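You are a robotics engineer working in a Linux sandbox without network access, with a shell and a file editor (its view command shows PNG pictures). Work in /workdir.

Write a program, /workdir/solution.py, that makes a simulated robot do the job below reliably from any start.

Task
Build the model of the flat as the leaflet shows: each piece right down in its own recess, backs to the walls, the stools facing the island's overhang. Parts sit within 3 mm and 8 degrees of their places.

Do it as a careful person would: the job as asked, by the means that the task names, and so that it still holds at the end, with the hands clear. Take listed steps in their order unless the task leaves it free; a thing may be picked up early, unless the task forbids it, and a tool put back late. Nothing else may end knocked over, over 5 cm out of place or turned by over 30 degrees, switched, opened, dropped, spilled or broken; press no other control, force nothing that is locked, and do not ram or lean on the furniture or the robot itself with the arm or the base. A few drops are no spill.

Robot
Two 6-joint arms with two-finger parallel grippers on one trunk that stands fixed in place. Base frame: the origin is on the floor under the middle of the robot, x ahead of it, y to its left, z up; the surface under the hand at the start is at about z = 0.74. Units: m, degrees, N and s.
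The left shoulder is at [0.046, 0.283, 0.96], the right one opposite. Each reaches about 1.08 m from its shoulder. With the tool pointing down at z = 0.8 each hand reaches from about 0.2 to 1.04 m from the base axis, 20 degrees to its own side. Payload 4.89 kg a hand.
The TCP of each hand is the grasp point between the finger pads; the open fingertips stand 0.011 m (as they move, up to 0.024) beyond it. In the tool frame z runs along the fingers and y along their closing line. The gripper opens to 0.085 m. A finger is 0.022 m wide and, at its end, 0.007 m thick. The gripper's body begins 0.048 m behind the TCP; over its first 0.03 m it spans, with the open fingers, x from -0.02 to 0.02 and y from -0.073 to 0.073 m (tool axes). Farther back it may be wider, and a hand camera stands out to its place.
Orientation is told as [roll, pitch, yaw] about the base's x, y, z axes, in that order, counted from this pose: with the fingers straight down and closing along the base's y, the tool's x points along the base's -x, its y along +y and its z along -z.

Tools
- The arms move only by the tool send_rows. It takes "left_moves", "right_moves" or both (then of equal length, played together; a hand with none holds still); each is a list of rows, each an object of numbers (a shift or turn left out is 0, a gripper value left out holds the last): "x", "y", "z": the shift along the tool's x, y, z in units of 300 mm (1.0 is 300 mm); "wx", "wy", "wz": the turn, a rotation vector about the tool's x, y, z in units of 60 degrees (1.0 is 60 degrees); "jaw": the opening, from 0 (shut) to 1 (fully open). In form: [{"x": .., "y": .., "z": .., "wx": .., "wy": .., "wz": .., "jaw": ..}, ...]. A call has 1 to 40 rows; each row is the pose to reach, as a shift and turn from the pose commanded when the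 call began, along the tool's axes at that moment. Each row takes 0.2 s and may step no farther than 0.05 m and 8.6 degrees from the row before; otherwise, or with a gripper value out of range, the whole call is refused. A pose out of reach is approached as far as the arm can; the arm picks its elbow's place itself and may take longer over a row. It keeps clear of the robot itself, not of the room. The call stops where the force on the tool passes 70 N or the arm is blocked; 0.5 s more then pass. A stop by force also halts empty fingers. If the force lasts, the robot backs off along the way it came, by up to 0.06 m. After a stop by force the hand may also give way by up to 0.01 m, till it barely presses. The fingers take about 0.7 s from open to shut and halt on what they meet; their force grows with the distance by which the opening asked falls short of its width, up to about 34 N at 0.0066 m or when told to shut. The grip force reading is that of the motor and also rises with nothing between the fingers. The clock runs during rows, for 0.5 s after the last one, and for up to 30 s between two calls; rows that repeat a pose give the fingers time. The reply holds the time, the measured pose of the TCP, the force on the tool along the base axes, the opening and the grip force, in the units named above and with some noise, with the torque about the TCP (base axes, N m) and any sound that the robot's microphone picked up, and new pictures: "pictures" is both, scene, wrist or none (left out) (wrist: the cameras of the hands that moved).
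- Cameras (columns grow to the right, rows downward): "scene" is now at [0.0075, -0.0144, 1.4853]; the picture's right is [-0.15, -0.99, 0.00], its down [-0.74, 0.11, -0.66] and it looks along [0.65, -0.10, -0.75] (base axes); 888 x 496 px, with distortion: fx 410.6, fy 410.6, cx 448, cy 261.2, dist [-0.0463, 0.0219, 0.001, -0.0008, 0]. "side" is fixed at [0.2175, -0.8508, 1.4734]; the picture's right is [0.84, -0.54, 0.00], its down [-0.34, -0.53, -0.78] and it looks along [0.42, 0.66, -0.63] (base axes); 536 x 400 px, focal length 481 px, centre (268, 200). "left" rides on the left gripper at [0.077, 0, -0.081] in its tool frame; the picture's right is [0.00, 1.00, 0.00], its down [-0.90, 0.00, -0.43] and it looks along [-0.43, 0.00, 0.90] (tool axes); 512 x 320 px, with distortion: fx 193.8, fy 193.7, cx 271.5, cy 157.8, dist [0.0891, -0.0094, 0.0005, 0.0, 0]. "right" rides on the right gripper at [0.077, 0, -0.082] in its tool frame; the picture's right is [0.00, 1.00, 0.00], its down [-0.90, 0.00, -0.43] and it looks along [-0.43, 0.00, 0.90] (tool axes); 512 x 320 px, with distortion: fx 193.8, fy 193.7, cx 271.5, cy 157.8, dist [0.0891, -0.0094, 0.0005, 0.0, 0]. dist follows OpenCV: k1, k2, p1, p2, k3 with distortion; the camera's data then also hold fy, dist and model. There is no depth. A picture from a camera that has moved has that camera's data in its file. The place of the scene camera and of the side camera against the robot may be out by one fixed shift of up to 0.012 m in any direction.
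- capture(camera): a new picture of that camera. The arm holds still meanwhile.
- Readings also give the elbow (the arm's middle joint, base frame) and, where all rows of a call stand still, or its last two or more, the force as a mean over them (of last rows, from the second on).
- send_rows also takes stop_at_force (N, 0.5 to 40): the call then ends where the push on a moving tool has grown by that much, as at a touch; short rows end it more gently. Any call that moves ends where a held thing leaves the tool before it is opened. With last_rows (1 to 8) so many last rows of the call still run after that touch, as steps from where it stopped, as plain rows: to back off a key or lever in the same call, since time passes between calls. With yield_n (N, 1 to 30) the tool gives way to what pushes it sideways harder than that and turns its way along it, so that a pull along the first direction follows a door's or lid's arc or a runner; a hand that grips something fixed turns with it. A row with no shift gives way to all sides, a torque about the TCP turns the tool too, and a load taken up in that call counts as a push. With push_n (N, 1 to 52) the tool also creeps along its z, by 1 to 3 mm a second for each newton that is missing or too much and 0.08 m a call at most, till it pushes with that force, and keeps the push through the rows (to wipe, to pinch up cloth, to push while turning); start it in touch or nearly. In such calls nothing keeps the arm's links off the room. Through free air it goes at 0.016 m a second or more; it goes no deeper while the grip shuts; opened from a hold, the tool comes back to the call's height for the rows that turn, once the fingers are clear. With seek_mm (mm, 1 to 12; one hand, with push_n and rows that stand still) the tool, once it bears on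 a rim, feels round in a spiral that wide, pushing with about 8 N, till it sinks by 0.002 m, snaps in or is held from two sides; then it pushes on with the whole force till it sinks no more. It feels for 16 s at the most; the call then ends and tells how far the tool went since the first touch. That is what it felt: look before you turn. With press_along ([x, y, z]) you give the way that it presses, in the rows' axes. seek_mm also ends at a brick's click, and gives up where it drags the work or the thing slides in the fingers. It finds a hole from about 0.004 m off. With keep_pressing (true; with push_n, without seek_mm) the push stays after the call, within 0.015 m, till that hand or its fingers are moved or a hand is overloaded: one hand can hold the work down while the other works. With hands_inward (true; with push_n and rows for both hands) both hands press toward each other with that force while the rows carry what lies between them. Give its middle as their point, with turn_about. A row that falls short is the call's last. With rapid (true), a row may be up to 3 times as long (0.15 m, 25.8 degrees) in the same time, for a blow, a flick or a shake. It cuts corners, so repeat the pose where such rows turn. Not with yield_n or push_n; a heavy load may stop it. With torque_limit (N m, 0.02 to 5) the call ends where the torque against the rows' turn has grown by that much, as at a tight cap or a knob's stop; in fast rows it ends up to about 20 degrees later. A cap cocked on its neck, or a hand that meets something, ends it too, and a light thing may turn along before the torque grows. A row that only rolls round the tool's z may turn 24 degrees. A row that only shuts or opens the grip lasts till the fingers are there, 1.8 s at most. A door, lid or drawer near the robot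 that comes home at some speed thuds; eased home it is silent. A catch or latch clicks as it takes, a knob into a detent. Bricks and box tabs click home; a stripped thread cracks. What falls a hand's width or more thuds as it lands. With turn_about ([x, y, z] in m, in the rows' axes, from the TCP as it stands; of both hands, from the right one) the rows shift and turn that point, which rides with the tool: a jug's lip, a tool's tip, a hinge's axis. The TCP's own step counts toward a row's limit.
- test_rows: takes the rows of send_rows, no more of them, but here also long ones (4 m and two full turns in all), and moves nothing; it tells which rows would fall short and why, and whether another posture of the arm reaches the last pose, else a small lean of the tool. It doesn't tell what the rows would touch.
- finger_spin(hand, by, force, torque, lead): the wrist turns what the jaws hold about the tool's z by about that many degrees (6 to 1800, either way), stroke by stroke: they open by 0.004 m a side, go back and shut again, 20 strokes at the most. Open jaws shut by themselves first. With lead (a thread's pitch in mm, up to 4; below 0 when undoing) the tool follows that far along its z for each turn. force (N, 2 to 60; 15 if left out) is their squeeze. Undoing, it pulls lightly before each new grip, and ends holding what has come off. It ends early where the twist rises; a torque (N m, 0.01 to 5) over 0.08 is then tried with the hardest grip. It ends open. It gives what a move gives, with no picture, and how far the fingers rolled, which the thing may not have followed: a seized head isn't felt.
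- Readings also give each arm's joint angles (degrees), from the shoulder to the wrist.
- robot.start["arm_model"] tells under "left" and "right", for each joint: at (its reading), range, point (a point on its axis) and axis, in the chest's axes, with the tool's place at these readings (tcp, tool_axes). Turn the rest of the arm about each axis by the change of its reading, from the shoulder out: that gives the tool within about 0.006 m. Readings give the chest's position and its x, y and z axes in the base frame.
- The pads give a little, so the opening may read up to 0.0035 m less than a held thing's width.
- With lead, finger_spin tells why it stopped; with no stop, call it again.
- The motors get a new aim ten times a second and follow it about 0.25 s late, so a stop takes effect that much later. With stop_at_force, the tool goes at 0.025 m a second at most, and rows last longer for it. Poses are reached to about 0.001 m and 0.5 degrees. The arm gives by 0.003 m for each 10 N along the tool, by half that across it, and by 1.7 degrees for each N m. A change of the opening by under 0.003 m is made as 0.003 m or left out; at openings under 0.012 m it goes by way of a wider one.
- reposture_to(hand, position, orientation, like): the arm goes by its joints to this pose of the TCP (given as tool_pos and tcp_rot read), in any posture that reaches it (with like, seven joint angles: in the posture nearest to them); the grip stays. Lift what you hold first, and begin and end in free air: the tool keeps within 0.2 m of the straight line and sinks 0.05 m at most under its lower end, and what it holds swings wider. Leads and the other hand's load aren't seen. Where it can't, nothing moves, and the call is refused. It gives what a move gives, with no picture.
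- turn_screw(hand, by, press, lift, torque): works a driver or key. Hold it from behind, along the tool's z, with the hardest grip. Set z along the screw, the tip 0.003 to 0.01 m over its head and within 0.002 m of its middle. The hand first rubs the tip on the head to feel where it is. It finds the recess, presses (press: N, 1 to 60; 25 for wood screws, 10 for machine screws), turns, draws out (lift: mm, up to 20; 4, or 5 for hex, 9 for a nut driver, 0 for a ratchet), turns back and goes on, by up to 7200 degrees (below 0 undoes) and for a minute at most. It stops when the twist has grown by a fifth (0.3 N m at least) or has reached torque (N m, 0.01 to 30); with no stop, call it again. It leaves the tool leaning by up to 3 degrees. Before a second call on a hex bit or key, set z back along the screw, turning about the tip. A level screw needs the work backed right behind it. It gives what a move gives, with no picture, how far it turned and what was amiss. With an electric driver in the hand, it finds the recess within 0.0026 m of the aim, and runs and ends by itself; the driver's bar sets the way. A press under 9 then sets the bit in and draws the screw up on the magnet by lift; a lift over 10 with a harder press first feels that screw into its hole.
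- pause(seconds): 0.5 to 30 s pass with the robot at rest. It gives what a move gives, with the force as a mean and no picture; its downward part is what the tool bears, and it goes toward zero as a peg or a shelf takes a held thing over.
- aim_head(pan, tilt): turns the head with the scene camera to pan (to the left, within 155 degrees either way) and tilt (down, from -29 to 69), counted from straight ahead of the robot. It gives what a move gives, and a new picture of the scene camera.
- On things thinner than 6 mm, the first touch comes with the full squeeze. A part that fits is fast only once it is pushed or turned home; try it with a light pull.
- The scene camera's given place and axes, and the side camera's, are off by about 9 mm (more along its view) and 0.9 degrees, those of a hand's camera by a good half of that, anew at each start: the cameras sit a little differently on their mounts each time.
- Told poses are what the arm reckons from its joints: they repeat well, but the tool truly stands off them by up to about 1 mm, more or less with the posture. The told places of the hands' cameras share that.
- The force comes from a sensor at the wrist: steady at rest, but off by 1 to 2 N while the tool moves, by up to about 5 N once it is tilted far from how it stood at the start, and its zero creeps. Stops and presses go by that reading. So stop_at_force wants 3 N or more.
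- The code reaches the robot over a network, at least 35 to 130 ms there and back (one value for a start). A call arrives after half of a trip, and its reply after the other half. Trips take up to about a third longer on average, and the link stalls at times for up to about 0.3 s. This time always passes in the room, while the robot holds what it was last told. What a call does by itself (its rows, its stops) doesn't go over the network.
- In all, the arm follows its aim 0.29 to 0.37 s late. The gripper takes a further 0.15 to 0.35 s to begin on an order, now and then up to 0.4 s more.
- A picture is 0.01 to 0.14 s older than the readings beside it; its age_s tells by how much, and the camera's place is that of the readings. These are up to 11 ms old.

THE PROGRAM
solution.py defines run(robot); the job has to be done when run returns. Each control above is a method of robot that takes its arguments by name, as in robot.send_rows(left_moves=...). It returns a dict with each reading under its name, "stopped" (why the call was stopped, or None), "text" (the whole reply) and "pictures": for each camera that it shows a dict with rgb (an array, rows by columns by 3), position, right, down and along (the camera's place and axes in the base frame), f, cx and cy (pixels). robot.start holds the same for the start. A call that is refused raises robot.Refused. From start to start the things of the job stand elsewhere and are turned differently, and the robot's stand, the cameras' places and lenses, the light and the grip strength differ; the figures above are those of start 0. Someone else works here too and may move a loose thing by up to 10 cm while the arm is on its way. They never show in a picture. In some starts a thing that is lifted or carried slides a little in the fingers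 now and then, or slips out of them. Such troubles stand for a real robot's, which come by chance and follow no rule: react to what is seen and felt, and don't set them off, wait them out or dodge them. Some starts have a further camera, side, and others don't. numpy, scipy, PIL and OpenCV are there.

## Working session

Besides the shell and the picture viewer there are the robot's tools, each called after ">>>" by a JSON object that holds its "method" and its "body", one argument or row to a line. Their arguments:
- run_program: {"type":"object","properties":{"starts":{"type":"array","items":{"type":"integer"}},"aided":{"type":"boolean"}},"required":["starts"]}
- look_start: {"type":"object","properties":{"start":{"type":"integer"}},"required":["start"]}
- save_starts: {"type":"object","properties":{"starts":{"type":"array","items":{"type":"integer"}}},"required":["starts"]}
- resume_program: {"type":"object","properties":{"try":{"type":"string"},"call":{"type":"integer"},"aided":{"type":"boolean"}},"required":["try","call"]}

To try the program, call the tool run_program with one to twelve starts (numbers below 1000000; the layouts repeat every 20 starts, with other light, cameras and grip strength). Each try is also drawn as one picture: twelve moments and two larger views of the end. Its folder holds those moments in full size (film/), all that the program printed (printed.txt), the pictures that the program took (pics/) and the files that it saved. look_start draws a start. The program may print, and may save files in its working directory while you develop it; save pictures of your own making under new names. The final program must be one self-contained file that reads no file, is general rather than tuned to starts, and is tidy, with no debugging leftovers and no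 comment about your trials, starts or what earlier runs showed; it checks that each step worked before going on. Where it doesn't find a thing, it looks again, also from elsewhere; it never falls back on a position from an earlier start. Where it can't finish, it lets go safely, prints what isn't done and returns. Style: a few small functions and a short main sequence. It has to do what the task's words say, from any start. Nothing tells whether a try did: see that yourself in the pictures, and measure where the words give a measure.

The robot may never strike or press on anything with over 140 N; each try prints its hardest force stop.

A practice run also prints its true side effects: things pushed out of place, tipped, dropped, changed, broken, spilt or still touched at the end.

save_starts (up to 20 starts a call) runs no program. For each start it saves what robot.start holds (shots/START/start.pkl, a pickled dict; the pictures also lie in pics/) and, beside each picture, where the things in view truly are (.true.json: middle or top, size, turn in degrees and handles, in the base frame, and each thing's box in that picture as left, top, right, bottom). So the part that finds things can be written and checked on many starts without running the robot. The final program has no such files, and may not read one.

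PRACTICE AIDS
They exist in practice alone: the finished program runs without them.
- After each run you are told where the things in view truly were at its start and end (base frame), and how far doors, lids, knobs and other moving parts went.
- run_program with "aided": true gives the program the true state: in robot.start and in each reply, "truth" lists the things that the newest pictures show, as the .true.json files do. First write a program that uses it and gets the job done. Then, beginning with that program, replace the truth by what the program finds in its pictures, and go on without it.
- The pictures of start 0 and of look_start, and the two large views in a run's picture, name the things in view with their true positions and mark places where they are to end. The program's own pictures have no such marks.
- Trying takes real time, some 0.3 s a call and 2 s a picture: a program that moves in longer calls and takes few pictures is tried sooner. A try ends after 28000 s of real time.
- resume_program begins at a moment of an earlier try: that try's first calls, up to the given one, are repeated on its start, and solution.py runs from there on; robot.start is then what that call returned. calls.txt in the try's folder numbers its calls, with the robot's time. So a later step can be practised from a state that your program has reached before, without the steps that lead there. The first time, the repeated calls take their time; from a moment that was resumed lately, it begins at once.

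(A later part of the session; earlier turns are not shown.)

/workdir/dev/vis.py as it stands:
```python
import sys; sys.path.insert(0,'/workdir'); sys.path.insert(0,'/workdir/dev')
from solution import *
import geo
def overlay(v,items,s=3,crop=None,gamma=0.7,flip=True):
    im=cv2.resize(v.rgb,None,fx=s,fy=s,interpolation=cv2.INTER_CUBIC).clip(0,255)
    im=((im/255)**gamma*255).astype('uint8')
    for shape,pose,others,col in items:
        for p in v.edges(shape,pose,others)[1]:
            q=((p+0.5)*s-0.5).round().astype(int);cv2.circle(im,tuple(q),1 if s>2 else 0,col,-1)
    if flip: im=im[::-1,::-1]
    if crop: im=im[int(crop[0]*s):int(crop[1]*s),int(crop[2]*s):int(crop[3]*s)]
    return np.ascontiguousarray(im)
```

```bash
cd /workdir; sed -n 1,330p src/e_job.py
```

```text
# ---------------------------------------------------------------- what stands where

@dataclass(eq=False)
class Piece:
    kind: str
    shape: Shape
    recess: np.ndarray
    racked: bool
    pose: np.ndarray = None
    placed: bool = False
    effort: int = 0


class Scene:
    """Keeps track of the things on the table, and moves the arms among them to look."""

    def __init__(self, robot):
        self.robot = robot
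        self.arms = [Arm(robot, "left"), Arm(robot, "right")]
        self.pieces = [Piece(kind, SHAPES[kind], frame(x, y, 0, 0, 0, yaw), is_wall(kind)) for kind, x, y, yaw in STEPS]
        self.base, self.leaflet, self.rim, self.racks = None, None, None, []

    def seat(self, piece):
        return self.base @ piece.recess @ frame(z=-RECESS_DEPTH)

    def where(self, piece):
        return self.seat(piece) if piece.placed else piece.pose

    def things(self, but=None):
        """All that is known to stand on the table or the base, as (shape, pose)."""
        pieces = [(piece.shape, self.where(piece)) for piece in self.pieces if piece is not but and piece.pose is not None]
        return pieces + self.racks + [(LEAFLET, self.leaflet)]

    def bodies(self, but=None):
        return self.things(but) + [(BOARD, self.base)]

    def travel(self, arm, target, width=None, hold=2):
        if not arm.piece and arm.pose[2, 3] < HIGH - 10:
            arm.rise(HIGH - arm.pose[2, 3], 30)
        poses = plan_route(arm, target, Ground(self.bodies(arm.piece), 8), self.rim, max(arm.width, width or 0))
        arm.parked = False
        arm.follow(poses + poses[-1:] * hold, width)

    def park(self, arm):
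        if not arm.parked:
            self.travel(arm, frame(330, 560 * arm.sign, 1060), hold=0)
            arm.parked = True

    def use(self, arm):
        for other in self.arms:
            if other is not arm:
                self.park(other)

    def overview(self):
        """Finds the base, the leaflet and the table's rim from the head, with both hands raised out of the way."""
        for arm in self.arms:
            arm.move(at_height(arm.pose, 1150), hold=0)
            arm.move(frame(470, 230 * arm.sign, 1220), hold=0)
        pan, down = self.robot.start["head pan, tilt"]
        for turn in (0, 15, -15, 40, -40):
            with suppress(Trouble):
                backdrop = Backdrop(View(self.robot.aim_head(pan=pan + turn, tilt=down)["pictures"]["scene"]))
                base, gain, share = seek([backdrop], BOARD, frame(z=BASE_Z))
                note("base", coords(base), gain, share)
                if share > 0.6 and gain > 3000:
                    backdrop.add(BOARD, base)
                    behind = base @ frame(*grid(span(-200, 200, 20), span(110, 330, 20), [TABLE_Z + 4 - BASE_Z], [60], [0], [0]).T)
                    self.base, self.leaflet = base, climb([backdrop], LEAFLET, behind, [10, 10, 0, 0, 0, 0])[0]
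                    self.rim = backdrop.floor_points(backdrop.rays[backdrop.rim[:, 1], backdrop.rim[:, 0]], TABLE_Z)
                    return
        raise Trouble("the model's base is not to be seen")

    def calibrate(self, arm):
        """Measures a hand camera's mount, and with it the base, from four sides."""
        self.use(arm)
        for along in (90, 30, 130):
            views, point = [], carry(self.base, np.array([-along * arm.sign, -15, 0]))
            for yaw, pitch, distance in ((0, 0, 300), (-80 * arm.sign, 10, 280), (0, -15, 260), (80 * arm.sign, 15, 290)):
                self.travel(arm, aimed_at(point, yaw, pitch, distance), 85)
                views.append(arm.look())
            mount, base, agree = fit_mount(views, self.base)
            note("mount", arm.side, coords(mount), coords(base), round(agree, 2))
            if agree > 0.65:
                arm.align(views)
                note("align", arm.side, coords(arm.camera), arm.bias)
                arm.mount, self.base, self.rim = mount, base, carry(base @ inv(self.base), self.rim)
                self.leaflet = fit_leaflet(views, self.leaflet, [(BOARD, base)])
                note("leaflet", coords(inv(base) @ self.leaflet))
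                return
        raise Trouble(f"the {arm.side} hand's camera does not make out the base")

    def sight_base(self, views, others):
        """Follows the base, which slides easily. Tells whether the pictures show it well."""
        def fitted(pose):
            return fit(views, BASE, pose, [4, 4, 0.02, 0.003, 0.003, 1], (5, 3, 2, 1.25), others)

        base, agree = fitted(self.base)
        if agree < 0.5:
            guesses = self.base @ frame(*grid(span(-120, 120, 8), span(-120, 120, 8), [0], [0], [0], span(-12, 12, 4)).T)
            guess = climb([Backdrop(view, others) for view in views], BOARD, guesses, [4, 4, 0, 0, 0, 1.5])[0]
            base, agree = max((base, agree), fitted(guess), key=lambda result: result[1])
        note("   base", coords(base)[[0, 1, 5]], round(agree, 2))
        if agree > 0.4:
            self.base = base
        return agree > 0.4

    def sweep(self, yaw):
        """Pictures of the whole table from the hand cameras."""
        low, high = self.rim.min(0) + 140, self.rim.max(0) - 140
        points = grid(np.linspace(low[1], high[1], 5), np.linspace(low[0], high[0], 3), [TABLE_Z])[:, [1, 0, 2]]
        ground, views = Ground([(LEAFLET, self.leaflet)], 20), []
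        for arm in sorted(self.arms, key=lambda arm: arm.parked):
            self.use(arm)
            for point in points[(points[:, 1] > 0) == (arm.sign > 0)][::arm.sign]:
                pose = aimed_at(point, yaw, 0, 380)
                if inside(self.rim, point) > 40 and arm.reaches(pose) and ground.gap(pose, hand_cloud(85)) > 20:
                    self.travel(arm, pose, 85)
                    views.append(arm.look())
        return views

    def survey(self, yaw=0):
        """Finds the racks and all loose pieces anew. Returns the pictures."""
        views, loose = self.sweep(yaw), [piece for piece in self.pieces if not piece.placed]
        racked, self.racks = {piece.kind: piece for piece in loose if piece.racked}, []
        for piece in loose:
            piece.pose = None
        self.sight_base(views, self.things())
        sought = {piece: piece.shape for piece in loose if not piece.racked}
        sought.update({rack: loaded(rack, {kind: y for kind, y in slots.items() if kind in racked}) for rack, slots in RACKS.items()})
        for thing, pose in identify([Backdrop(view, self.bodies()) for view in views], sought).items():
            if thing in RACKS:
                self.racks.append((thing, pose))
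                for kind in racked.keys() & RACKS[thing].keys():
                    racked[kind].pose = pose @ frame(0, RACKS[thing][kind], RACKED_Z - TABLE_Z)
            else:
                thing.pose = pose
        return views

    def look_round(self, piece):
        """Two slanting pictures of a piece, from the sides on which most of it shows; none if it is out of reach."""
        pose, others = self.where(piece), self.bodies(piece)
        middle, points = carry(pose, piece.shape.middle), carry(pose, piece.shape.skin[0][:3].T)
        yaws = np.arange(-180, 180, 20)
        hands = aimed_at(middle, yaws, -14, 225 + SIZE[piece.kind][0] / 4)
        hands = at_height(hands, np.maximum(hands[:, 2, 3], HIGH))
        free = Ground(others, 8).gap(hands, hand_cloud(85)) > 15
        arm = max(self.arms, key=lambda arm: ((free & arm.reaches(hands)).sum() > 6, arm.stretch(self.seat(piece)[:3, 3]) < 790, not arm.parked))
        self.use(arm)
        merit = np.where(free & arm.reaches(hands), 0.0, -np.inf)
        for i, eye in enumerate((hands @ LENS)[:, :3, 3]):
            area = piece.shape.skin[2][(DIRECTIONS @ (carry(inv(pose), eye) - piece.shape.middle)).argmax()]
            hidden = np.any([shape.hides(carry(inv(at), points), carry(inv(at), eye)) for shape, at in others if norm(at[:3, 3] - middle) < 330], axis=0)
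            merit[i] += np.log(1 + (area * ~hidden).sum())
        views = []
        for _ in range(2):
            i = np.argmax(merit - np.abs(arm.posture(hands)[1] - arm.posture(arm.pose)[1]) / 400)
            if np.isinf(merit[i]):
                break
            self.travel(arm, hands[i], 85)
            views.append(arm.look())
            merit -= np.maximum(0, 100 - np.abs(wrap(yaws - yaws[i]))) / 20
        return views

    def sits(self, piece, pose):
        """Tells whether a piece at this pose is right down in its recess, and a wall upright, too."""
        corners = piece.shape.corners
        misses = np.abs(carry(inv(self.seat(piece)) @ pose @ frame(yaw=like_turns(piece.kind)), corners) - corners)
        note("   seat", misses.max(1)[misses.max((1, 2)).argmin()])
        limits = np.where(corners[:, 2:] == 0, [3.5, 3.5, 3], 5 if is_wall(piece.kind) else 8)
        return bool((misses < limits).all((1, 2)).any())

    def walls_near(self, piece, pose):
        """The other walls on the base that a piece at this pose, or the hand on it, may have brushed."""
        points = carry(pose, cloud([(piece.shape.low, piece.shape.high)], 20))
        return [wall for wall in self.pieces if wall.placed and is_wall(wall.kind) and wall is not piece and clearance(points, [(wall.shape, self.seat(wall))]) < 25]

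    def inspect(self, piece):
        """Measures a piece from close by. Tells whether it is about where it was expected."""
        views = self.look_round(piece)
        if not views:
            piece.pose = None
            return False
        if np.abs(carry(inv(self.base), self.where(piece)[:3, 3])[:2] / [280, 160]).max() < 1 and not piece.racked:
            self.sight_base(views, self.things(piece) + [(piece.shape, self.where(piece))])
        inspection, expected = Inspection(views, piece.shape, self.bodies(piece)), self.where(piece)

        def shift():
            return norm(carry(seen.pose - expected, piece.shape.middle))

        seen = inspection.near(expected)
        if not (seen.clear() and shift() < 8 and tilt(seen.pose) < 3):
            seen = inspection.best([seen, inspection.anywhere()], 0.15 if piece.racked else 0.04)
        if is_wall(piece.kind):
            seen = inspection.right_way_up(seen, expected[:3, 3])
        note("locate", piece.kind, coords(seen.pose), f"m{seen.match:.2f} a{seen.agree:.2f} g{seen.gain / (seen.area + 1):.2f}")
        note_truth(piece, seen.pose, inspection, expected)
        piece.pose = seen.pose if seen.likely() else None
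        piece.placed = seen.likely() and self.sits(piece, seen.pose)
        return seen.likely() and shift() < 20

    def locate(self, piece):
        """Finds a piece and measures it. Where it isn't as expected, looks again, and then searches the whole table."""
        yaws = [60, -60]
        for _ in range(7):
            if piece.pose is not None:
                if self.inspect(piece):
                    return
            elif yaws:
                views = self.survey(yaws.pop())
                if piece.pose is None:
                    seen = Inspection(views, piece.shape, self.bodies()).anywhere()
                    piece.pose, piece.racked = seen.pose if seen.likely() else None, False
        raise Lost("it is not to be found")


# ---------------------------------------------------------------- handling the pieces

def choose_grip(scene, piece):
    """The arm, the piece's pose in the hand and the opening that leave most room at the pick and at the recess; None if there is none."""
    kind, seat, options = piece.kind, scene.seat(piece), []
    length = SIZE[kind][0]
    around, placed = scene.bodies(piece), [(other.shape, scene.seat(other)) for other in scene.pieces if other.placed]
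    shifts = [max(0, length / 2 - 48)] if is_wall(kind) else [0, -length / 5, length / 5] if length > 60 else [0]
    for (turn, tip), flip, like, shift, play in product(GRIPS.get(kind, [(0, 60)]), (0, 180), like_turns(kind), shifts, (14, 7)):
        width, pose = SIZE[kind][0 if turn else 1], piece.pose @ frame(yaw=like)
        opening, hand = min(85, width + play), frame(z=tip, yaw=turn + flip) @ frame(0 if turn else -shift, 0, tip_depth(width))
        room = min(clearance(carry(pose @ hand, hand_cloud(opening)), around) + play / 4, clearance(carry(seat @ hand, hand_cloud(width + 6)), placed) + 4, 8)
        for arm in scene.arms:
            ends = np.array([pose @ hand, seat @ hand])
            if room > 2 and arm.reaches(ends).all():
                _, twist, stretch, _ = arm.posture(ends)
                strain = (np.maximum(0, stretch - 720) / 100 + (twist / 170) ** 2).sum() + 1.5 * arm.parked
                options.append((2 * room + play / 7 - strain - abs(shift) / 8 - (turn > 0), arm, pose, inv(hand), opening))
    if options:
        _, arm, piece.pose, held, opening = max(options, key=lambda option: option[0])
        return arm, held, opening


def grasp(arm, piece, held, width):
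    """Brings the open hand round the piece and shuts it. Where that fails, the hand goes back the way it came."""
    start, opening, target = arm.pose, arm.width, piece.pose @ inv(held)
    arm.send(arm.path(start, target, 5) + [target], stop_at_force=6)
    reached = arm.pose
    if norm((reached - target)[:3, 3]) < 8:
        arm.grip(width - 10)
    note("shut", round(arm.width, 1), (reached - target)[:3, 3])
    if not -4.5 < arm.width - width < 2.5:
        arm.grip(opening)
        arm.move(start, stride=10, hold=0)
        raise Trouble("the fingers did not shut on it")
    arm.piece, arm.held, arm.shut_at, piece.racked = piece, inv(reached) @ piece.pose, arm.width, False


def release(arm):
    arm.let_fall()
    arm.grip(arm.width + 9)
    arm.back_off(45)


def pick(scene, arm, piece, held, opening):
    """Takes a standing piece from above. Returns the picture of it between the fingers."""
    def above():
        return at_height(piece.pose @ inv(held), piece.pose[2, 3] + piece.shape.high[2] + 34)

    scene.use(arm)
    scene.travel(arm, above(), max(opening, 50), hold=0)
    arm.move(above(), hold=2, stride=20)
    inspection = Inspection([arm.look()], piece.shape, scene.bodies(piece))
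    seen = inspection.judge(piece.pose, [2, 2, 0.2, 1.5 if is_wall(piece.kind) else 0.05, 0.05, 2], (4, 3, 2, 1.25))
    note("track", coords(inv(piece.pose) @ seen.pose), f"m{seen.match:.2f} a{seen.agree:.2f}")
    if not seen.likely() or norm((seen.pose - piece.pose)[:3, 3]) > 5:
        raise Trouble("it is no longer where it was")
    piece.pose = seen.pose
    arm.move(above(), opening)
    grasp(arm, piece, held, SIZE[piece.kind][int(abs(held[1, 1]) > 0.5)])
    view = arm.look()
    held[[0, 2], 3] = (inv(arm.pose) @ piece.pose)[[0, 2], 3]
    if is_wall(piece.kind):
        arm.held, agree = fit_held_wall(view, piece.shape, held, lifted=False)
    else:
        pose, agree = fit([view], piece.shape, arm.pose @ held, [0.5, 0.5, 0.1, 0.05, 0.05, 4 if is_table(piece.kind) else 0.5], (2, 1.5, 1.25), inspection.others)
        arm.held = inv(arm.pose) @ pose
    note("gripped", coords(arm.held), (arm.held - held)[:3, 3], round(agree, 2))
    return view


def measure(scene, arm, grasp_view, gripped):
    """One picture gives the piece in the hand and the recess below it, which is returned."""
    piece, view = arm.piece, arm.look()
    others = scene.things(piece)
    if not is_wall(piece.kind):
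        held, agree = fit_held(grasp_view, view, piece, gripped, others)
    elif view.shows(carry(arm.pose @ arm.held, wall_end(piece.shape, gripped)[3:6] - [0, 0, 3]), others).all():
        held, agree = fit_held_wall(view, piece.shape, gripped)
    else:
        held, agree = arm.held, 1.0
    note("held", coords(held @ inv(gripped)), round(agree, 2))
    if agree < 0.3:
        raise Trouble("it has shifted too far in the fingers")
    arm.held, others = held, others + [(piece.shape, arm.pose @ held)]
    if not scene.sight_base([view], others):
        raise Trouble("the base is not to be made out")
    return fit([view], BASE, scene.base, [1, 1, 0.3, 0.1, 0.1, 0.3], (1.25,), others)[0] @ piece.recess


def hover(scene, arm, height):
    """The hand pose that holds the piece level over its recess; a wall's foot then shows against the slot."""
    _, aside, above = (inv(arm.held) @ arm.camera @ arm.mount)[:3, 3]
    return scene.base @ arm.piece.recess @ frame(0, is_wall(arm.piece.kind) * aside * min(height, 30) / above, height) @ inv(arm.held)


def insert(arm, recess):
    """Dips one corner into the recess, slides it into the recess's corner, and rights the piece while it sinks. Tells whether it went home."""
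    held, (length, width) = arm.held, SIZE[arm.piece.kind]
    end = -1 if held[0, 0] > -0.5 else 1
    corner = frame(end * length / 2, width / 2, 0)
    roll, pitch = (11, 1.6) if is_wall(arm.piece.kind) else (7, np.clip(np.degrees(5.5 / length), 2, 7))

    def hand(inside_x, inside_y, z, rolled=1.0, pitched=1.0):
        return recess @ corner @ frame(-end * inside_x, -inside_y, z, -roll * rolled, end * pitch * pitched) @ inv(held @ corner)

    def height():
        return (inv(recess) @ arm.pose @ held @ corner)[2, 3]

    arm.send(arm.path(arm.pose, hand(2.5, 2.5, 9)) + [hand(2.5, 2.5, z) for z in (7, 5, 4, 3, 2, 1, 0, -1, -2, -3, -4)], stop_at_force=3)
    touch, dip = height(), 0.5 - min(width * np.sin(np.radians(roll)), length * np.sin(np.radians(pitch)))
    note("   touch", round(touch, 1), round(dip, 1))
    if touch > 6:
        return False
    held = frame(z=-max(0, touch - dip)) @ held
```

```bash
cd /workdir; sed -n 331,600p src/e_job.py; cat src/f_main.py src/y_spy.py src/z_dev.py src/z_drop.py
```

```text
    z, low = min(touch, dip) - 0.6, 2.5 - RECESS_DEPTH
    slide = [hand(inset, inset, z) for inset in (1.5, 0.5, -0.5, -1.5, -1.5)]
    sink = [hand(-1.5, -1.5, z + (low - z) * t, 1 - t) for t in (0.2, 0.4, 0.6, 0.8, 1)]
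    right = [hand(-1.5, -1.5 + t, low, 0, 1 - t) for t in (0.25, 0.5, 0.75, 1)]
    if arm.send(slide + sink + right, stop_at_force=12):
        note("   jam", round(height(), 1))
        return False
    arm.send([hand(-0.7, -0.5, low - k, 0, 0) for k in range(1, 9)], stop_at_force=7)
    note("   down", round(height(), 1))
    return height() < 2 - RECESS_DEPTH


def place(scene, piece, arm, held, opening):
    """Takes a standing piece to its recess and sets it in."""
    note("grip", piece.kind, arm.side, coords(held), opening)
    grasp_view, low = pick(scene, arm, piece, held, opening), 18 if is_wall(piece.kind) else 14
    gripped = arm.held
    arm.rise(16, 6)
    for _ in range(2):
        scene.travel(arm, hover(scene, arm, low))
        measure(scene, arm, grasp_view, gripped)
        arm.move(hover(scene, arm, max(low, (arm.pose @ arm.held)[2, 3] - BASE_Z)), stride=5, hold=0)
        arm.move(hover(scene, arm, low), stride=5, hold=2, stop_at_force=6)
        if insert(arm, measure(scene, arm, grasp_view, gripped)):
            release(arm)
            piece.placed = True
            return
        arm.rise(20, 6)
    raise Trouble("it does not go into its recess")


# ---------------------------------------------------------------- setting things right

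STANCES = [frame(), frame(roll=90), frame(roll=-90), frame(roll=180), frame(pitch=90), frame(pitch=-90)]


@dataclass
class Grip:
    merit: float
    hand: np.ndarray
    width: float
    opening: float


def free_place(scene, arm, piece, grip, stance):
    """A pose on bare table, in this stance, where the hand can leave the piece and from where it can go on to its recess; None if there is none."""
    shape, others, count = piece.shape, scene.bodies(piece), 3000
    middles = RANDOM.uniform(scene.rim.min(0), scene.rim.max(0), (count, 3))
    goals = frame(*middles.T[:2], 0, 0, 0, RANDOM.uniform(0, 360, count)) @ frame(*-carry(stance, shape.middle)[:2]) @ resting(shape, stance)
    onward = np.any([(np.abs(other.stretch(middles) - 500) < 220) & (other.stretch(scene.seat(piece)[:3, 3]) < 780) for other in scene.arms], axis=0)
    goals = goals[onward & arm.reaches(goals @ grip.hand, 1000) & arm.reaches(goals @ grip.hand @ frame(z=45))]
    goals = goals[Ground(others, 10).gap(goals @ grip.hand, hand_cloud(grip.opening)) > -1]
    points = cloud([(shape.low, shape.high)], 25)
    room = np.max([margin * (Ground(others, margin).gap(goals, points) > -1) for margin in (20, 35, 50, 70, 90)], axis=0)
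    room = np.minimum(room, 2 * inside(scene.rim, carry(goals, shape.corners)).min(1) - 80)
    hands, start = goals @ grip.hand, arm.pose if arm.piece else piece.pose @ grip.hand
    cost = norm((hands - start)[:, :3, 3], axis=1) + np.abs(arm.posture(hands)[1] - arm.posture(start)[1]) - 250 * np.log(np.maximum(room, 1))
    return goals[room > 10][cost[room > 10].argmin()] if (room > 10).any() else None


def set_down(scene, arm, goal):
    """Carries the held piece to the goal, lowers it till it touches and lets go."""
    arm.rise(16, 6)
    scene.travel(arm, goal @ inv(arm.held))
    arm.move(frame(z=14) @ goal @ inv(arm.held), stride=5, hold=0, stop_at_force=6)
    arm.send([frame(z=z) @ goal @ inv(arm.held) for z in span(-8, 12, 1.25)[::-1]], stop_at_force=4)
    note("   set down", coords(arm.pose @ arm.held))
    release(arm)


def grips(shape, situations, play=12):
    """Grips on a shape, the best first. In each situation, a pose of the shape with the ground round it, the hand points downward and is clear."""
    poses, count, found = np.array([pose for pose, _ in situations]), 12000, []
    for axis in np.flatnonzero(shape.high - shape.low < 81):
        width, tips = (shape.high - shape.low)[axis], RANDOM.uniform(shape.low - 3, shape.high + 3, (count, 3))
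        tips[:, axis], opening = shape.middle[axis], min(85, width + play)
        across = (frame(yaw=90), frame(), frame(roll=90))[axis] @ frame(pitch=RANDOM.uniform(0, 360, count), yaw=RANDOM.choice([0, 180], count))
        hands = frame(*tips.T) @ across @ frame(z=tip_depth(width))
        hands = hands[tilt(poses[:, None] @ hands).max(0) < 70]
        pads = carry(hands, grid([1.3 - width / 2, width / 2 - 1.3], span(-10, 10, 2.5), span(1, 25, 2.5) - tip_depth(width))[:, [1, 0, 2]])
        touch = np.any([((pads >= low) & (pads <= high)).all(2) for low, high in shape.bounds], axis=0)
        area = 6.25 * np.logical_and(*np.split(touch, 2, axis=1)).sum(1)
        merit = np.log(np.clip(area, 1, 250)) - np.square(tilt(poses[:, None] @ hands) / 50).sum(0) - norm(hands[:, :3, 3] - shape.middle, axis=1) / 150
        best, wide = np.flatnonzero(area > 25), hand_cloud(opening)
        points = np.vstack([hand_cloud(width + 3), wide, *(wide[::3] + [0, 0, back] for back in (20, 45, 80, 120))])
        for some in (points[::9], points):
            for pose, ground in situations:
                best = best[ground.gap(pose @ hands[best], some) > 1]
            best = best[np.argsort(-merit[best])[:1500]]
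        best = best[in_parts(lambda part: shape.gap(carry(part, points)).min(1), hands[best], 100) > 1]
        found += [Grip(merit[i], hands[i], width, opening) for i in best]
    return sorted(found, key=lambda grip: -grip.merit)


def take(scene, arm, piece, grip):
    """Takes a piece in any attitude, coming in along the fingers."""
    scene.travel(arm, piece.pose @ grip.hand @ frame(z=120), grip.opening, hold=0)
    arm.move(piece.pose @ grip.hand @ frame(z=120), stride=15, hold=0)
    arm.move(piece.pose @ grip.hand @ frame(z=45), stride=5, hold=1, stop_at_force=8)
    grasp(arm, piece, inv(grip.hand), grip.width)


def turn_over(scene, piece, stance, ground, play):
    """Moves a piece to a free place and leaves it in this stance. Tells whether one hand could do that."""
    found = grips(piece.shape, [(piece.pose, ground), (resting(piece.shape, stance), Ground([], 0))], play)
    options = [(grip, arm) for grip in found[:600] for arm in scene.arms if arm.reaches(piece.pose @ grip.hand @ frame(z=[0, 120]), 950).all()]
    for grip, arm in sorted(options, key=lambda option: 0.3 * option[1].parked - option[0].merit)[:12]:
        goal = free_place(scene, arm, piece, grip, stance)
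        if goal is not None:
            note("turn", piece.kind, arm.side, round(grip.merit, 2), "hand", coords(piece.pose @ grip.hand), "to", coords(goal @ grip.hand), grip.width, play)
            scene.use(arm)
            take(scene, arm, piece, grip)
            set_down(scene, arm, goal)
            return True
    return False


def meeting(scene, piece, left, right, ground):
    """A pose of the piece, low over the table, at which both hands have these grips and lean apart alike; None if there is none."""
    up, side = unit(left.hand[:3, 2] + right.hand[:3, 2]), unit(left.hand[:3, 2] - right.hand[:3, 2])
    attitude = np.eye(4)
    attitude[:3, :3] = np.cross(side, up), side, up
    poses = frame(*grid(span(440, 680, 30), span(-120, 120, 40), [900]).T) @ attitude @ frame(*-piece.shape.middle)
    points = np.vstack([cloud([(piece.shape.low, piece.shape.high)], 15), carry(left.hand, hand_cloud(85)), carry(right.hand, hand_cloud(85))])
    poses = frame(z=25 - ground.gap(poses, points)) @ poses
    poses = poses[np.all([arm.reaches(poses @ grip.hand @ frame(z=back)) for arm, grip in zip(scene.arms, (left, right)) for back in (0, 120)], axis=0)]
    middles = carry(poses, piece.shape.middle)
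    return poses[np.argmax(np.minimum(inside(scene.rim, middles), 150) - middles[:, 2] - np.abs(middles[:, 1]) / 5)] if len(poses) else None


def hand_over(scene, piece, ground, play):
    """Stands a long piece up: one hand lifts it as it lies, and the other takes it from there by its top. Tells whether there was a way."""
    firsts = grips(piece.shape, [(piece.pose, ground)], play)
    firsts = [grip for grip in firsts if grip.merit > 3.5 and any(arm.reaches(piece.pose @ grip.hand @ frame(z=[0, 120]), 950).all() for arm in scene.arms)]
    seconds = [grip for grip in grips(piece.shape, [(frame(z=TABLE_Z), Ground([], 0))], 30) if grip.merit > 3.5]
    firsts, seconds = firsts[::1 + len(firsts) // 150], seconds[::1 + len(seconds) // 150]
    pairs = [(a, b, np.degrees(np.arccos(np.clip(a.hand[:3, 2] @ b.hand[:3, 2], -1, 1)))) for a in firsts for b in seconds]
    pairs = sorted((pair for pair in pairs if 60 < pair[2] < 115), key=lambda pair: (pair[2] / 80) ** 2 - pair[0].merit - pair[1].merit)
    bodies = {grip.width: Shape(hand_parts(min(85, grip.width + 12)) + hand_parts(grip.width) + CAMERA_AND_WRIST, 99) for grip in firsts}
    clouds = {grip.width: np.vstack([hand_cloud(grip.opening), hand_cloud(grip.width)]) for grip in seconds}
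    around = Ground(scene.bodies(piece), 20)
    for a, b, _ in pairs[:6000]:
        local, points = inv(a.hand) @ b.hand, clouds[b.width]
        if bodies[a.width].hides(carry(local, points), carry(local, points + [0, 0, 60]), 10).any():
            continue
        for giver, taker in (scene.arms, scene.arms[::-1]):
            pose = meeting(scene, piece, *(a, b)[::giver.sign], around) if giver.reaches(piece.pose @ a.hand @ frame(z=[0, 120]), 950).all() else None
            if pose is None:
                continue
            note("hand over", giver.side, round(a.merit, 1), round(b.merit, 1), a.width, coords(piece.pose @ a.hand), coords(pose @ a.hand), coords(pose @ b.hand))
            scene.use(giver)
            take(scene, giver, piece, a)
            giver.rise(16, 6)
            scene.travel(giver, pose @ inv(giver.held), hold=0)
            giver.move(pose @ inv(giver.held), stride=8, hold=2)
            piece.pose = giver.pose @ giver.held
            take(scene, taker, piece, b)
            release(giver)
            giver.back_off(60)
            put_down(scene, taker)
            return True
    return False


def drag(scene, piece):
    """Presses the shut fingers on a piece and draws it some way to where it has more room."""
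    shape, others = piece.shape, scene.bodies(piece)
    ground, points = Ground(others, 0), cloud([(shape.low, shape.high)], 8)
    middle = carry(piece.pose, shape.middle)
    spots = middle + np.insert(RANDOM.normal(size=(40, 2)) * np.linspace(0, 22, 40)[:, None], 2, 150, 1)
    spots[:, 2] -= 300 * shape.entries(carry(inv(piece.pose), spots), carry(inv(piece.pose), spots - [0, 0, 300])).min(1)
    options = []
    for heading in span(0, 350, 10):
        shifts = frame(yaw=heading) @ frame(x=span(0, 200, 5)) @ frame(yaw=-heading)
        gaps = ground.gap(shifts @ piece.pose, points)
        clear = (gaps > min(gaps[0], 0) - 3) & (inside(scene.rim, carry(shifts, middle)) > 70)
        shifts = shifts[:np.argmin(np.r_[clear, False])]
        if len(shifts) > 3:
            room = [min(30, clearance(carry(shift @ piece.pose, points[::3]), others)) - i / 5 for i, shift in enumerate(shifts)]
            options.append((max(room) + len(shifts) / 10 + RANDOM.normal(0, 2), shifts[:np.clip(np.argmax(room) + 1, 4, 17)]))
    around, hand = Ground(others, 3), hand_cloud(0)
    for _, shifts in sorted(options, key=lambda option: -option[0]):
        for spot, arm in product(spots[spots[:, 2] > TABLE_Z], sorted(scene.arms, key=lambda arm: arm.parked)):
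            hands = shifts[:, None] @ frame(*spot[:2], spot[2] + tip_depth(0), 0, 0, span(0, 330, 30))
            free = arm.reaches(hands).all(0) & (around.gap(hands, hand) > -1).all(0)
            if free.any():
                hands = hands[:, np.argmin(np.abs(arm.posture(hands[0])[1]) + 999 * ~free)]
                note("drag", piece.kind, arm.side, coords(hands[0]), (hands[-1] - hands[0])[:2, 3])
                scene.use(arm)
                scene.travel(arm, frame(z=50) @ hands[0], 0, hold=0)
                arm.move(frame(z=20) @ hands[0], stride=10, hold=0, stop_at_force=6)
                arm.send([frame(z=z) @ hands[0] for z in span(-10, 18, 2)[::-1]], stop_at_force=4)
                arm.send([shift @ arm.pose for shift in np.repeat(shifts, 2, 0)], push_n=5)
                arm.rise(40)
                piece.pose, piece.racked = shifts[-1] @ piece.pose, False
                return
    raise Trouble("no grip on it is free")


def set_right(scene, piece):
    """Stands up a piece that lies, leans or is out of reach; failing that, turns it part way, or at least moves it clear of the rest."""
    stances = STANCES[1:3] if is_wall(piece.kind) else [STANCES[i] for i in (4, 5, 1, 2)]
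    for margin, play in ((2, 12), (0, 6), (-3, 5)):
        ground = Ground(scene.bodies(piece), margin)
        if turn_over(scene, piece, STANCES[0], ground, play) or play == 12 and SIZE[piece.kind][0] > 60 and hand_over(scene, piece, ground, play):
            return
        if any(turn_over(scene, piece, stance, ground, play) for stance in stances):
            return
    drag(scene, piece)


def put_down(scene, arm):
    """Leaves the held piece on a free place, upright if the grip allows."""
    scene.use(arm)
    for stance in STANCES:
        goal = free_place(scene, arm, arm.piece, Grip(0, inv(arm.held), arm.width, min(85, arm.width + 12)), stance)
        if goal is not None:
            return set_down(scene, arm, goal)
    raise Trouble("there is no room to put it down")


def free_hands(scene):
    """Puts down whatever a hand still holds: on a free place or, failing that, straight below."""
    for arm in scene.arms:
        with suppress(Trouble):
            if arm.piece:
                put_down(scene, arm)
        with suppress(Trouble):
            if arm.piece:
                drop = carry(arm.pose @ arm.held, arm.piece.shape.corners)[:, 2].min() - TABLE_Z + 5
                arm.send(arm.path(arm.pose, frame(z=-drop) @ arm.pose, max(4, drop / 38)), stop_at_force=4)
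                release(arm)


def advance(scene, piece, failures):
    """Does the next thing that a piece needs. After several failures in a row it tries another way."""
    upright = tilt(piece.pose) < 8
    grip = choose_grip(scene, piece) if upright and failures % 3 < 2 else None
    if grip:
        place(scene, piece, *grip)
    elif failures % 3 < 2 or tilt(piece.pose) < 40:
        set_right(scene, piece)
    else:
        drag(scene, piece)


def build(scene, piece):
    """Looks at a piece and works on it till it is seen to sit in its recess. Walls that it may have brushed are seen to again."""
    brushed, failures, handled = set(), 0, False
    while piece.effort < 30:
        try:
            scene.locate(piece)
            close = scene.walls_near(piece, piece.pose)
            brushed.update(close + scene.walls_near(piece, scene.seat(piece)) if handled else ())
            while brushed and (piece.placed or not close):
                build(scene, brushed.pop())
            if piece.placed:
                return
            handled, piece.effort = True, piece.effort + 1
            advance(scene, piece, failures)
            failures = 0
        except Trouble as trouble:
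            note(f"TROUBLE {piece.kind}: {trouble}")
            free_hands(scene)
            failures, piece.effort = failures + 1, piece.effort + 1
            if isinstance(trouble, Lost):
                break
    piece.placed = False
def run(robot):
    scene = Scene(robot)
    try:
        scene.overview()
        for arm in scene.arms:
            scene.calibrate(arm)
        scene.survey()
        for piece in scene.pieces:
            build(scene, piece)
    except Trouble as trouble:
        print("Stopped:", trouble)
    for arm in scene.arms:
        with suppress(Trouble):
            if scene.base is not None:
                scene.park(arm)
    missing = [piece.kind for piece in scene.pieces if not piece.placed]
    print("Not in place: " + ", ".join(missing) if missing else "All pieces sit in their recesses.")



import pickle, time, traceback, warnings, resource
warnings.simplefilter('ignore')
np.set_printoptions(suppress=True, linewidth=220, precision=1)
TRUTHS, LAST, NOTES, EVENTS, FILES = [], {}, [], [], {}
def write(line):
    NOTES.append(line)
    if FILES: FILES['notes'].write(line + '\n'); FILES['notes'].flush()
def note(*a): write(f"{LAST.get('time',0):6.1f} " + ' '.join(map(str, a)))
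_calibrate, MOUNTS = Scene.calibrate, ({}, {}, {})
def calibrate(self, arm):
    _calibrate(self, arm)
    for table, value in zip(MOUNTS, (arm.mount, self.base, arm.camera)): table[arm.side] = value
    pickle.dump(MOUNTS, open('mounts.pkl', 'wb')); pickle.dump(self.leaflet, open('leaflet.pkl', 'wb'))
Scene.calibrate = calibrate
def true_kind(name): return name.replace('model ', '').replace(' model', '')
def note_truth(piece, pose, inspection, expected):
    names = {id(s): k for k, s in [*SHAPES.items(), ('board', BOARD), ('leaflet', LEAFLET), *zip(('rack0', 'rack1'), RACKS)]}
    EVENTS.append(dict(kind=piece.kind, pose=pose, expected=expected, placed=piece.placed, pics=[len(TRUTHS) - 2, len(TRUTHS) - 1], others=[(names[id(s)], p) for s, p in inspection.others]))
    T = [t for e in TRUTHS[-2:] for t in e or [] if true_kind(t['name']) == piece.kind]
    if T:
        c = carry(pose, piece.shape.middle); t = min(T, key=lambda t: norm(np.array(t['centre']) * 1000 - c)); EVENTS[-1]['truth'] = t
        note('   truth', c - np.array(t['centre']) * 1000, 'yaw', round(wrap(coords(pose)[5] - t['yaw'])), 'tilt', round(tilt(pose)), t.get('tilt', 0))
    if FILES: pickle.dump(EVENTS, open('events.pkl', 'wb'))
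_follow = Arm.follow
def follow(self, poses, width=None, **options):
    try: _follow(self, poses, width, **options)
    except Trouble as t:
        if 'short' in str(t): note('      short: at', coords(self.pose), 'end', coords(poses[-1]), LAST[self.side + '_joint angles'], LAST['text'][:120].replace('\n', ' '))
        raise
Arm.follow = follow
class Spy:
    def __init__(s, robot): s.r = robot; s.start = robot.start; s.Refused = robot.Refused; LAST.update(robot.start)
    def __getattr__(s, name):
        def call(**k):
            r = getattr(s.r, name)(**k)
            if name in ('capture', 'aim_head'):
                cam = k.get('camera', 'scene'); TRUTHS.append(r.get('truth'))
                pickle.dump(dict(cam=cam, pic=r['pictures'][cam], truth=r.get('truth'), state={q: v for q, v in LAST.items() if q not in ('pictures', 'truth', 'arm_model', 'text')}), FILES['log']); FILES['log'].flush()
                write(f'        pic {len(TRUTHS) - 1}')
            if name not in ('capture', 'test_rows'):
                LAST.update(r)
                side = 'left' if 'left_moves' in k else 'right'
                if r['stopped']: note('      stop', r['stopped'][:170], r[side + '_ft_force'])
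            return r
        return call
def spied(main):
    def run(robot):
        t = time.process_time(); FILES.update(notes=open('notes.txt', 'w'), log=open('log.pks', 'wb'))
        try: main(Spy(robot))
        except Exception:
            write(traceback.format_exc()); print(traceback.format_exc()[-700:])
        finally:
            print('cpu', round(time.process_time() - t), 'MB', resource.getrusage(0).ru_maxrss // 1024, 'troubles', sum('TROUBLE' in n for n in NOTES))
    return run
run = spied(run)
DEV = np.random.default_rng()
_travel, _insert, _build, PLAN = Scene.travel, insert, build, {}
def travel(self, arm, target, width=None, hold=2):
    if arm.piece and PLAN.pop('drop', 0):
        poses = plan_route(arm, target, Ground(self.bodies(arm.piece), 8), self.rim, arm.width); k = int(DEV.integers(1, len(poses)))
        arm.follow(poses[:k]); wall = is_wall(arm.piece.kind); rest = poses[k:k + 4] or [arm.pose]
        if DEV.random() < 0.6:
            lean = frame(roll=DEV.choice([-9, 9])) if wall else frame(roll=DEV.choice([-50, 50, 35, -35])) if DEV.random() < 0.6 or SIZE[arm.piece.kind][0] > 40 else frame(pitch=DEV.choice([-55, 55]))
            arm.move(frame(z=3 if wall else 28) @ arm.pose @ lean, hold=0); rest = [arm.pose] * 4
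        note('DROP', arm.piece.kind, coords(arm.pose @ arm.held)); w = arm.width
        arm.let_fall(); arm.send(rest, w + 25)
        raise Trouble('dropped')
    _travel(self, arm, target, width, hold)
Scene.travel = travel
def insert(arm, recess):
    if PLAN.pop('miss', 0):
        wall = is_wall(arm.piece.kind); off = [frame(x=DEV.choice([-3, 3])), frame(y=DEV.choice([-2.5, 2.5])), frame(yaw=DEV.choice([-1, 1]) * 250 / SIZE[arm.piece.kind][0])][DEV.integers(3)]
        note('MISS', arm.piece.kind, coords(off))
        arm.send(arm.path(arm.pose, recess @ off @ frame(z=6) @ inv(arm.held), 5) + [recess @ off @ frame(z=z) @ inv(arm.held) for z in (4, 2, 1, 0, -1, -2, -3, -4)], stop_at_force=3)
        return True
    return _insert(arm, recess)
def build(scene, piece):
    r = DEV.random(); PLAN.clear(); PLAN.update(drop=r < 0.55, miss=r > 0.75); _build(scene, piece)
    note('RESULT', piece.kind, piece.placed)
run = spied(run)
```

```bash
cd /workdir; cat dev/fake.py dev/go dev/nt dev/sub.py dev/ld.py
```

```text
from ld import *
import solution, tr
class Fake:
    class Refused(Exception): pass
    def __init__(s, n):
        s.start=geo.start(n); s.state=dict(s.start); s.rows=0; s.scene=None
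    def send_rows(s, **k):
        side='left' if 'left_moves' in k else 'right'; rows=k[side+'_moves']; arm=s.scene.arms[side=='right']
        assert 1<=len(rows)<=40
        P=frame(*1000*np.array(s.state[side+'_tool_pos']),*s.state[side+'_tcp_rot']); prev=np.eye(4)
        for r in rows:
            T=np.eye(4); T[:3,3]=FLIP*300*np.array([r['x'],r['y'],r['z']]); T[:3,:3]=Rotation.from_rotvec(FLIP*60*np.array([r['wx'],r['wy'],r['wz']]),degrees=True).as_matrix()
            d=inv(prev)@T; prev=T
            if norm(d[:3,3])>50 or np.degrees(Rotation.from_matrix(d[:3,:3]).magnitude())>8.6: raise s.Refused(f'step {norm(d[:3,3]):.0f} {np.degrees(Rotation.from_matrix(d[:3,:3]).magnitude()):.1f}')
            o=arm.overreach(P@T)
            if o>8: s.over.append((side,round(float(o)),coords(P@T).round()))
        s.rows+=len(rows); c=coords(P@T); s.state[side+'_tool_pos']=c[:3]/1000; s.state[side+'_tcp_rot']=c[3:]
        if 'jaw' in rows[-1]: s.state[side+'_gripper_width']=rows[-1]['jaw']*0.085 or s.want/1000
        return dict(s.state,stopped=None)
def scene_for(n, upto):
    r=Fake(n); sc=Scene(r); r.scene=sc; r.over=[]; T=tr.things(n); D={}
    for k,x,y,z,yaw in T: D.setdefault(k,[]).append(frame(x,y,z,0,0,yaw))
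    sc.base=D['base'][0]; sc.leaflet=sc.base@frame(0,125,-22,62)
    sc.rim=carry(sc.base,np.array([[-650,-310,-22],[650,-310,-22],[650,300,-22],[-650,300,-22.]]))
    R=list(RACKS)
    if 'cream' in D: sc.racks.append((R[0],D['cream'][0]@frame(y=25,z=-12)))
    if 'window' in D: sc.racks.append((R[1],D['window'][0]@frame(z=-12)))
    for i,p in enumerate(sc.pieces):
        k=p.kind.split()[0]; p.pose=D[k].pop() if D.get(k) else None
        if i<upto: p.placed=True; p.pose=sc.seat(p)
    return r,sc
_g=solution.grasp
def grasp(arm,piece,held,width): arm.robot.want=width; _g(arm,piece,held,width)
solution.grasp=grasp
#!/bin/bash
# runs a script from stdin with the dev helpers loaded
cd /workdir; (echo "import sys; sys.path.insert(0,'/workdir/dev')"; echo "from ld import *"; cat) > /tmp/go_$$.py; python /tmp/go_$$.py "$@"; rm /tmp/go_$$.py
#!/bin/bash
# notes of a run between two times, compact
awk -v a=${2:-0} -v b=${3:-99999} '/^ *pic/{p=$2; next} ($1+0>=a && $1+0<=b && $2!="best"){gsub(/the force on the tool changed by as much as was asked.*as far along as[^[]*/,"force "); gsub(/ +/," "); print "p" p, substr($0,1,150)}' /workdir/runs/$1/notes.txt
def sub(path, old, new, count=1):
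    path='/workdir/src/'+path; s=open(path).read(); assert old in s,(path,old); open(path,'w').write(s.replace(old,new,count))
def between(path, a, b, new):
    path='/workdir/src/'+path; s=open(path).read(); i=s.index(a); j=s.index(b,i+1) if b else len(s); open(path,'w').write(s[:i]+new+s[j:])
import sys; sys.path.insert(0,'/workdir/dev')
from vis import *
import pickle,re,time,os,solution
NAMED={**SHAPES,'board':BOARD,'leaflet':LEAFLET,**dict(zip(('rack0','rack1'),RACKS))}
def stream(path):
    f=open(path,'rb'); out=[]
    while True:
        try: out.append(pickle.load(f))
        except Exception: return out
def load(run):
    d=f'/workdir/runs/{run}/'
    L=pickle.load(open(d+'log.pkl','rb')) if os.path.exists(d+'log.pkl') else stream(d+'log.pks'); E=pickle.load(open(d+'events.pkl','rb'))
    if os.path.exists(d+'mounts.pkl'): M,B,C=pickle.load(open(d+'mounts.pkl','rb'))
    else:
        M={};C={};B={};pic=0
        for l in open(d+'notes.txt'):
            w=l.split()
            if w[0]=='pic': pic=int(w[1])
            a=[np.array(x.split(),float) for x in re.findall(r'\[(.*?)\]',l)] if w[1] in('mount','align') else None
            if w[1]=='mount': M[w[2]],B[w[2]],_=fit_mount([View(L[i]['pic']) for i in range(pic-3,pic+1)],frame(*a[1]))
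            if w[1]=='align': C[w[2]]=frame(*a[0])
        pickle.dump((M,B,C),open(d+'mounts.pkl','wb'))
    def view(i):
        e=L[i]; sd=e['cam']; v=View(e['pic'],M.get(sd,np.eye(4)))
        if sd in C:
            v.hand=v.told@inv(C[sd]); v.covers=[(Shape(hand_parts(e['state'][sd+'_gripper_width']*1000),50),v.hand)]
        return v
    for e in E: e['others']=[(NAMED[n],p) for n,p in e['others']]
    return L,view,E,B
def crop(v,point,items,half=(45,70),s=4,gamma=0.7):
    im=overlay(v,items,s,None,gamma,flip=False); u,w=v.pixels(carry(inv(v.pose),np.array(point,float)))
    im=np.pad(im,((half[0]*s*4,)*2,(half[1]*s*4,)*2,(0,0))); u=int(np.clip(u,0,511)*s)+half[1]*s*4; w=int(np.clip(w,0,319)*s)+half[0]*s*4
    return np.ascontiguousarray(im[w-half[0]*s:w+half[0]*s,u-half[1]*s:u+half[1]*s][::-1,::-1])
solution.note=lambda *a:None
```

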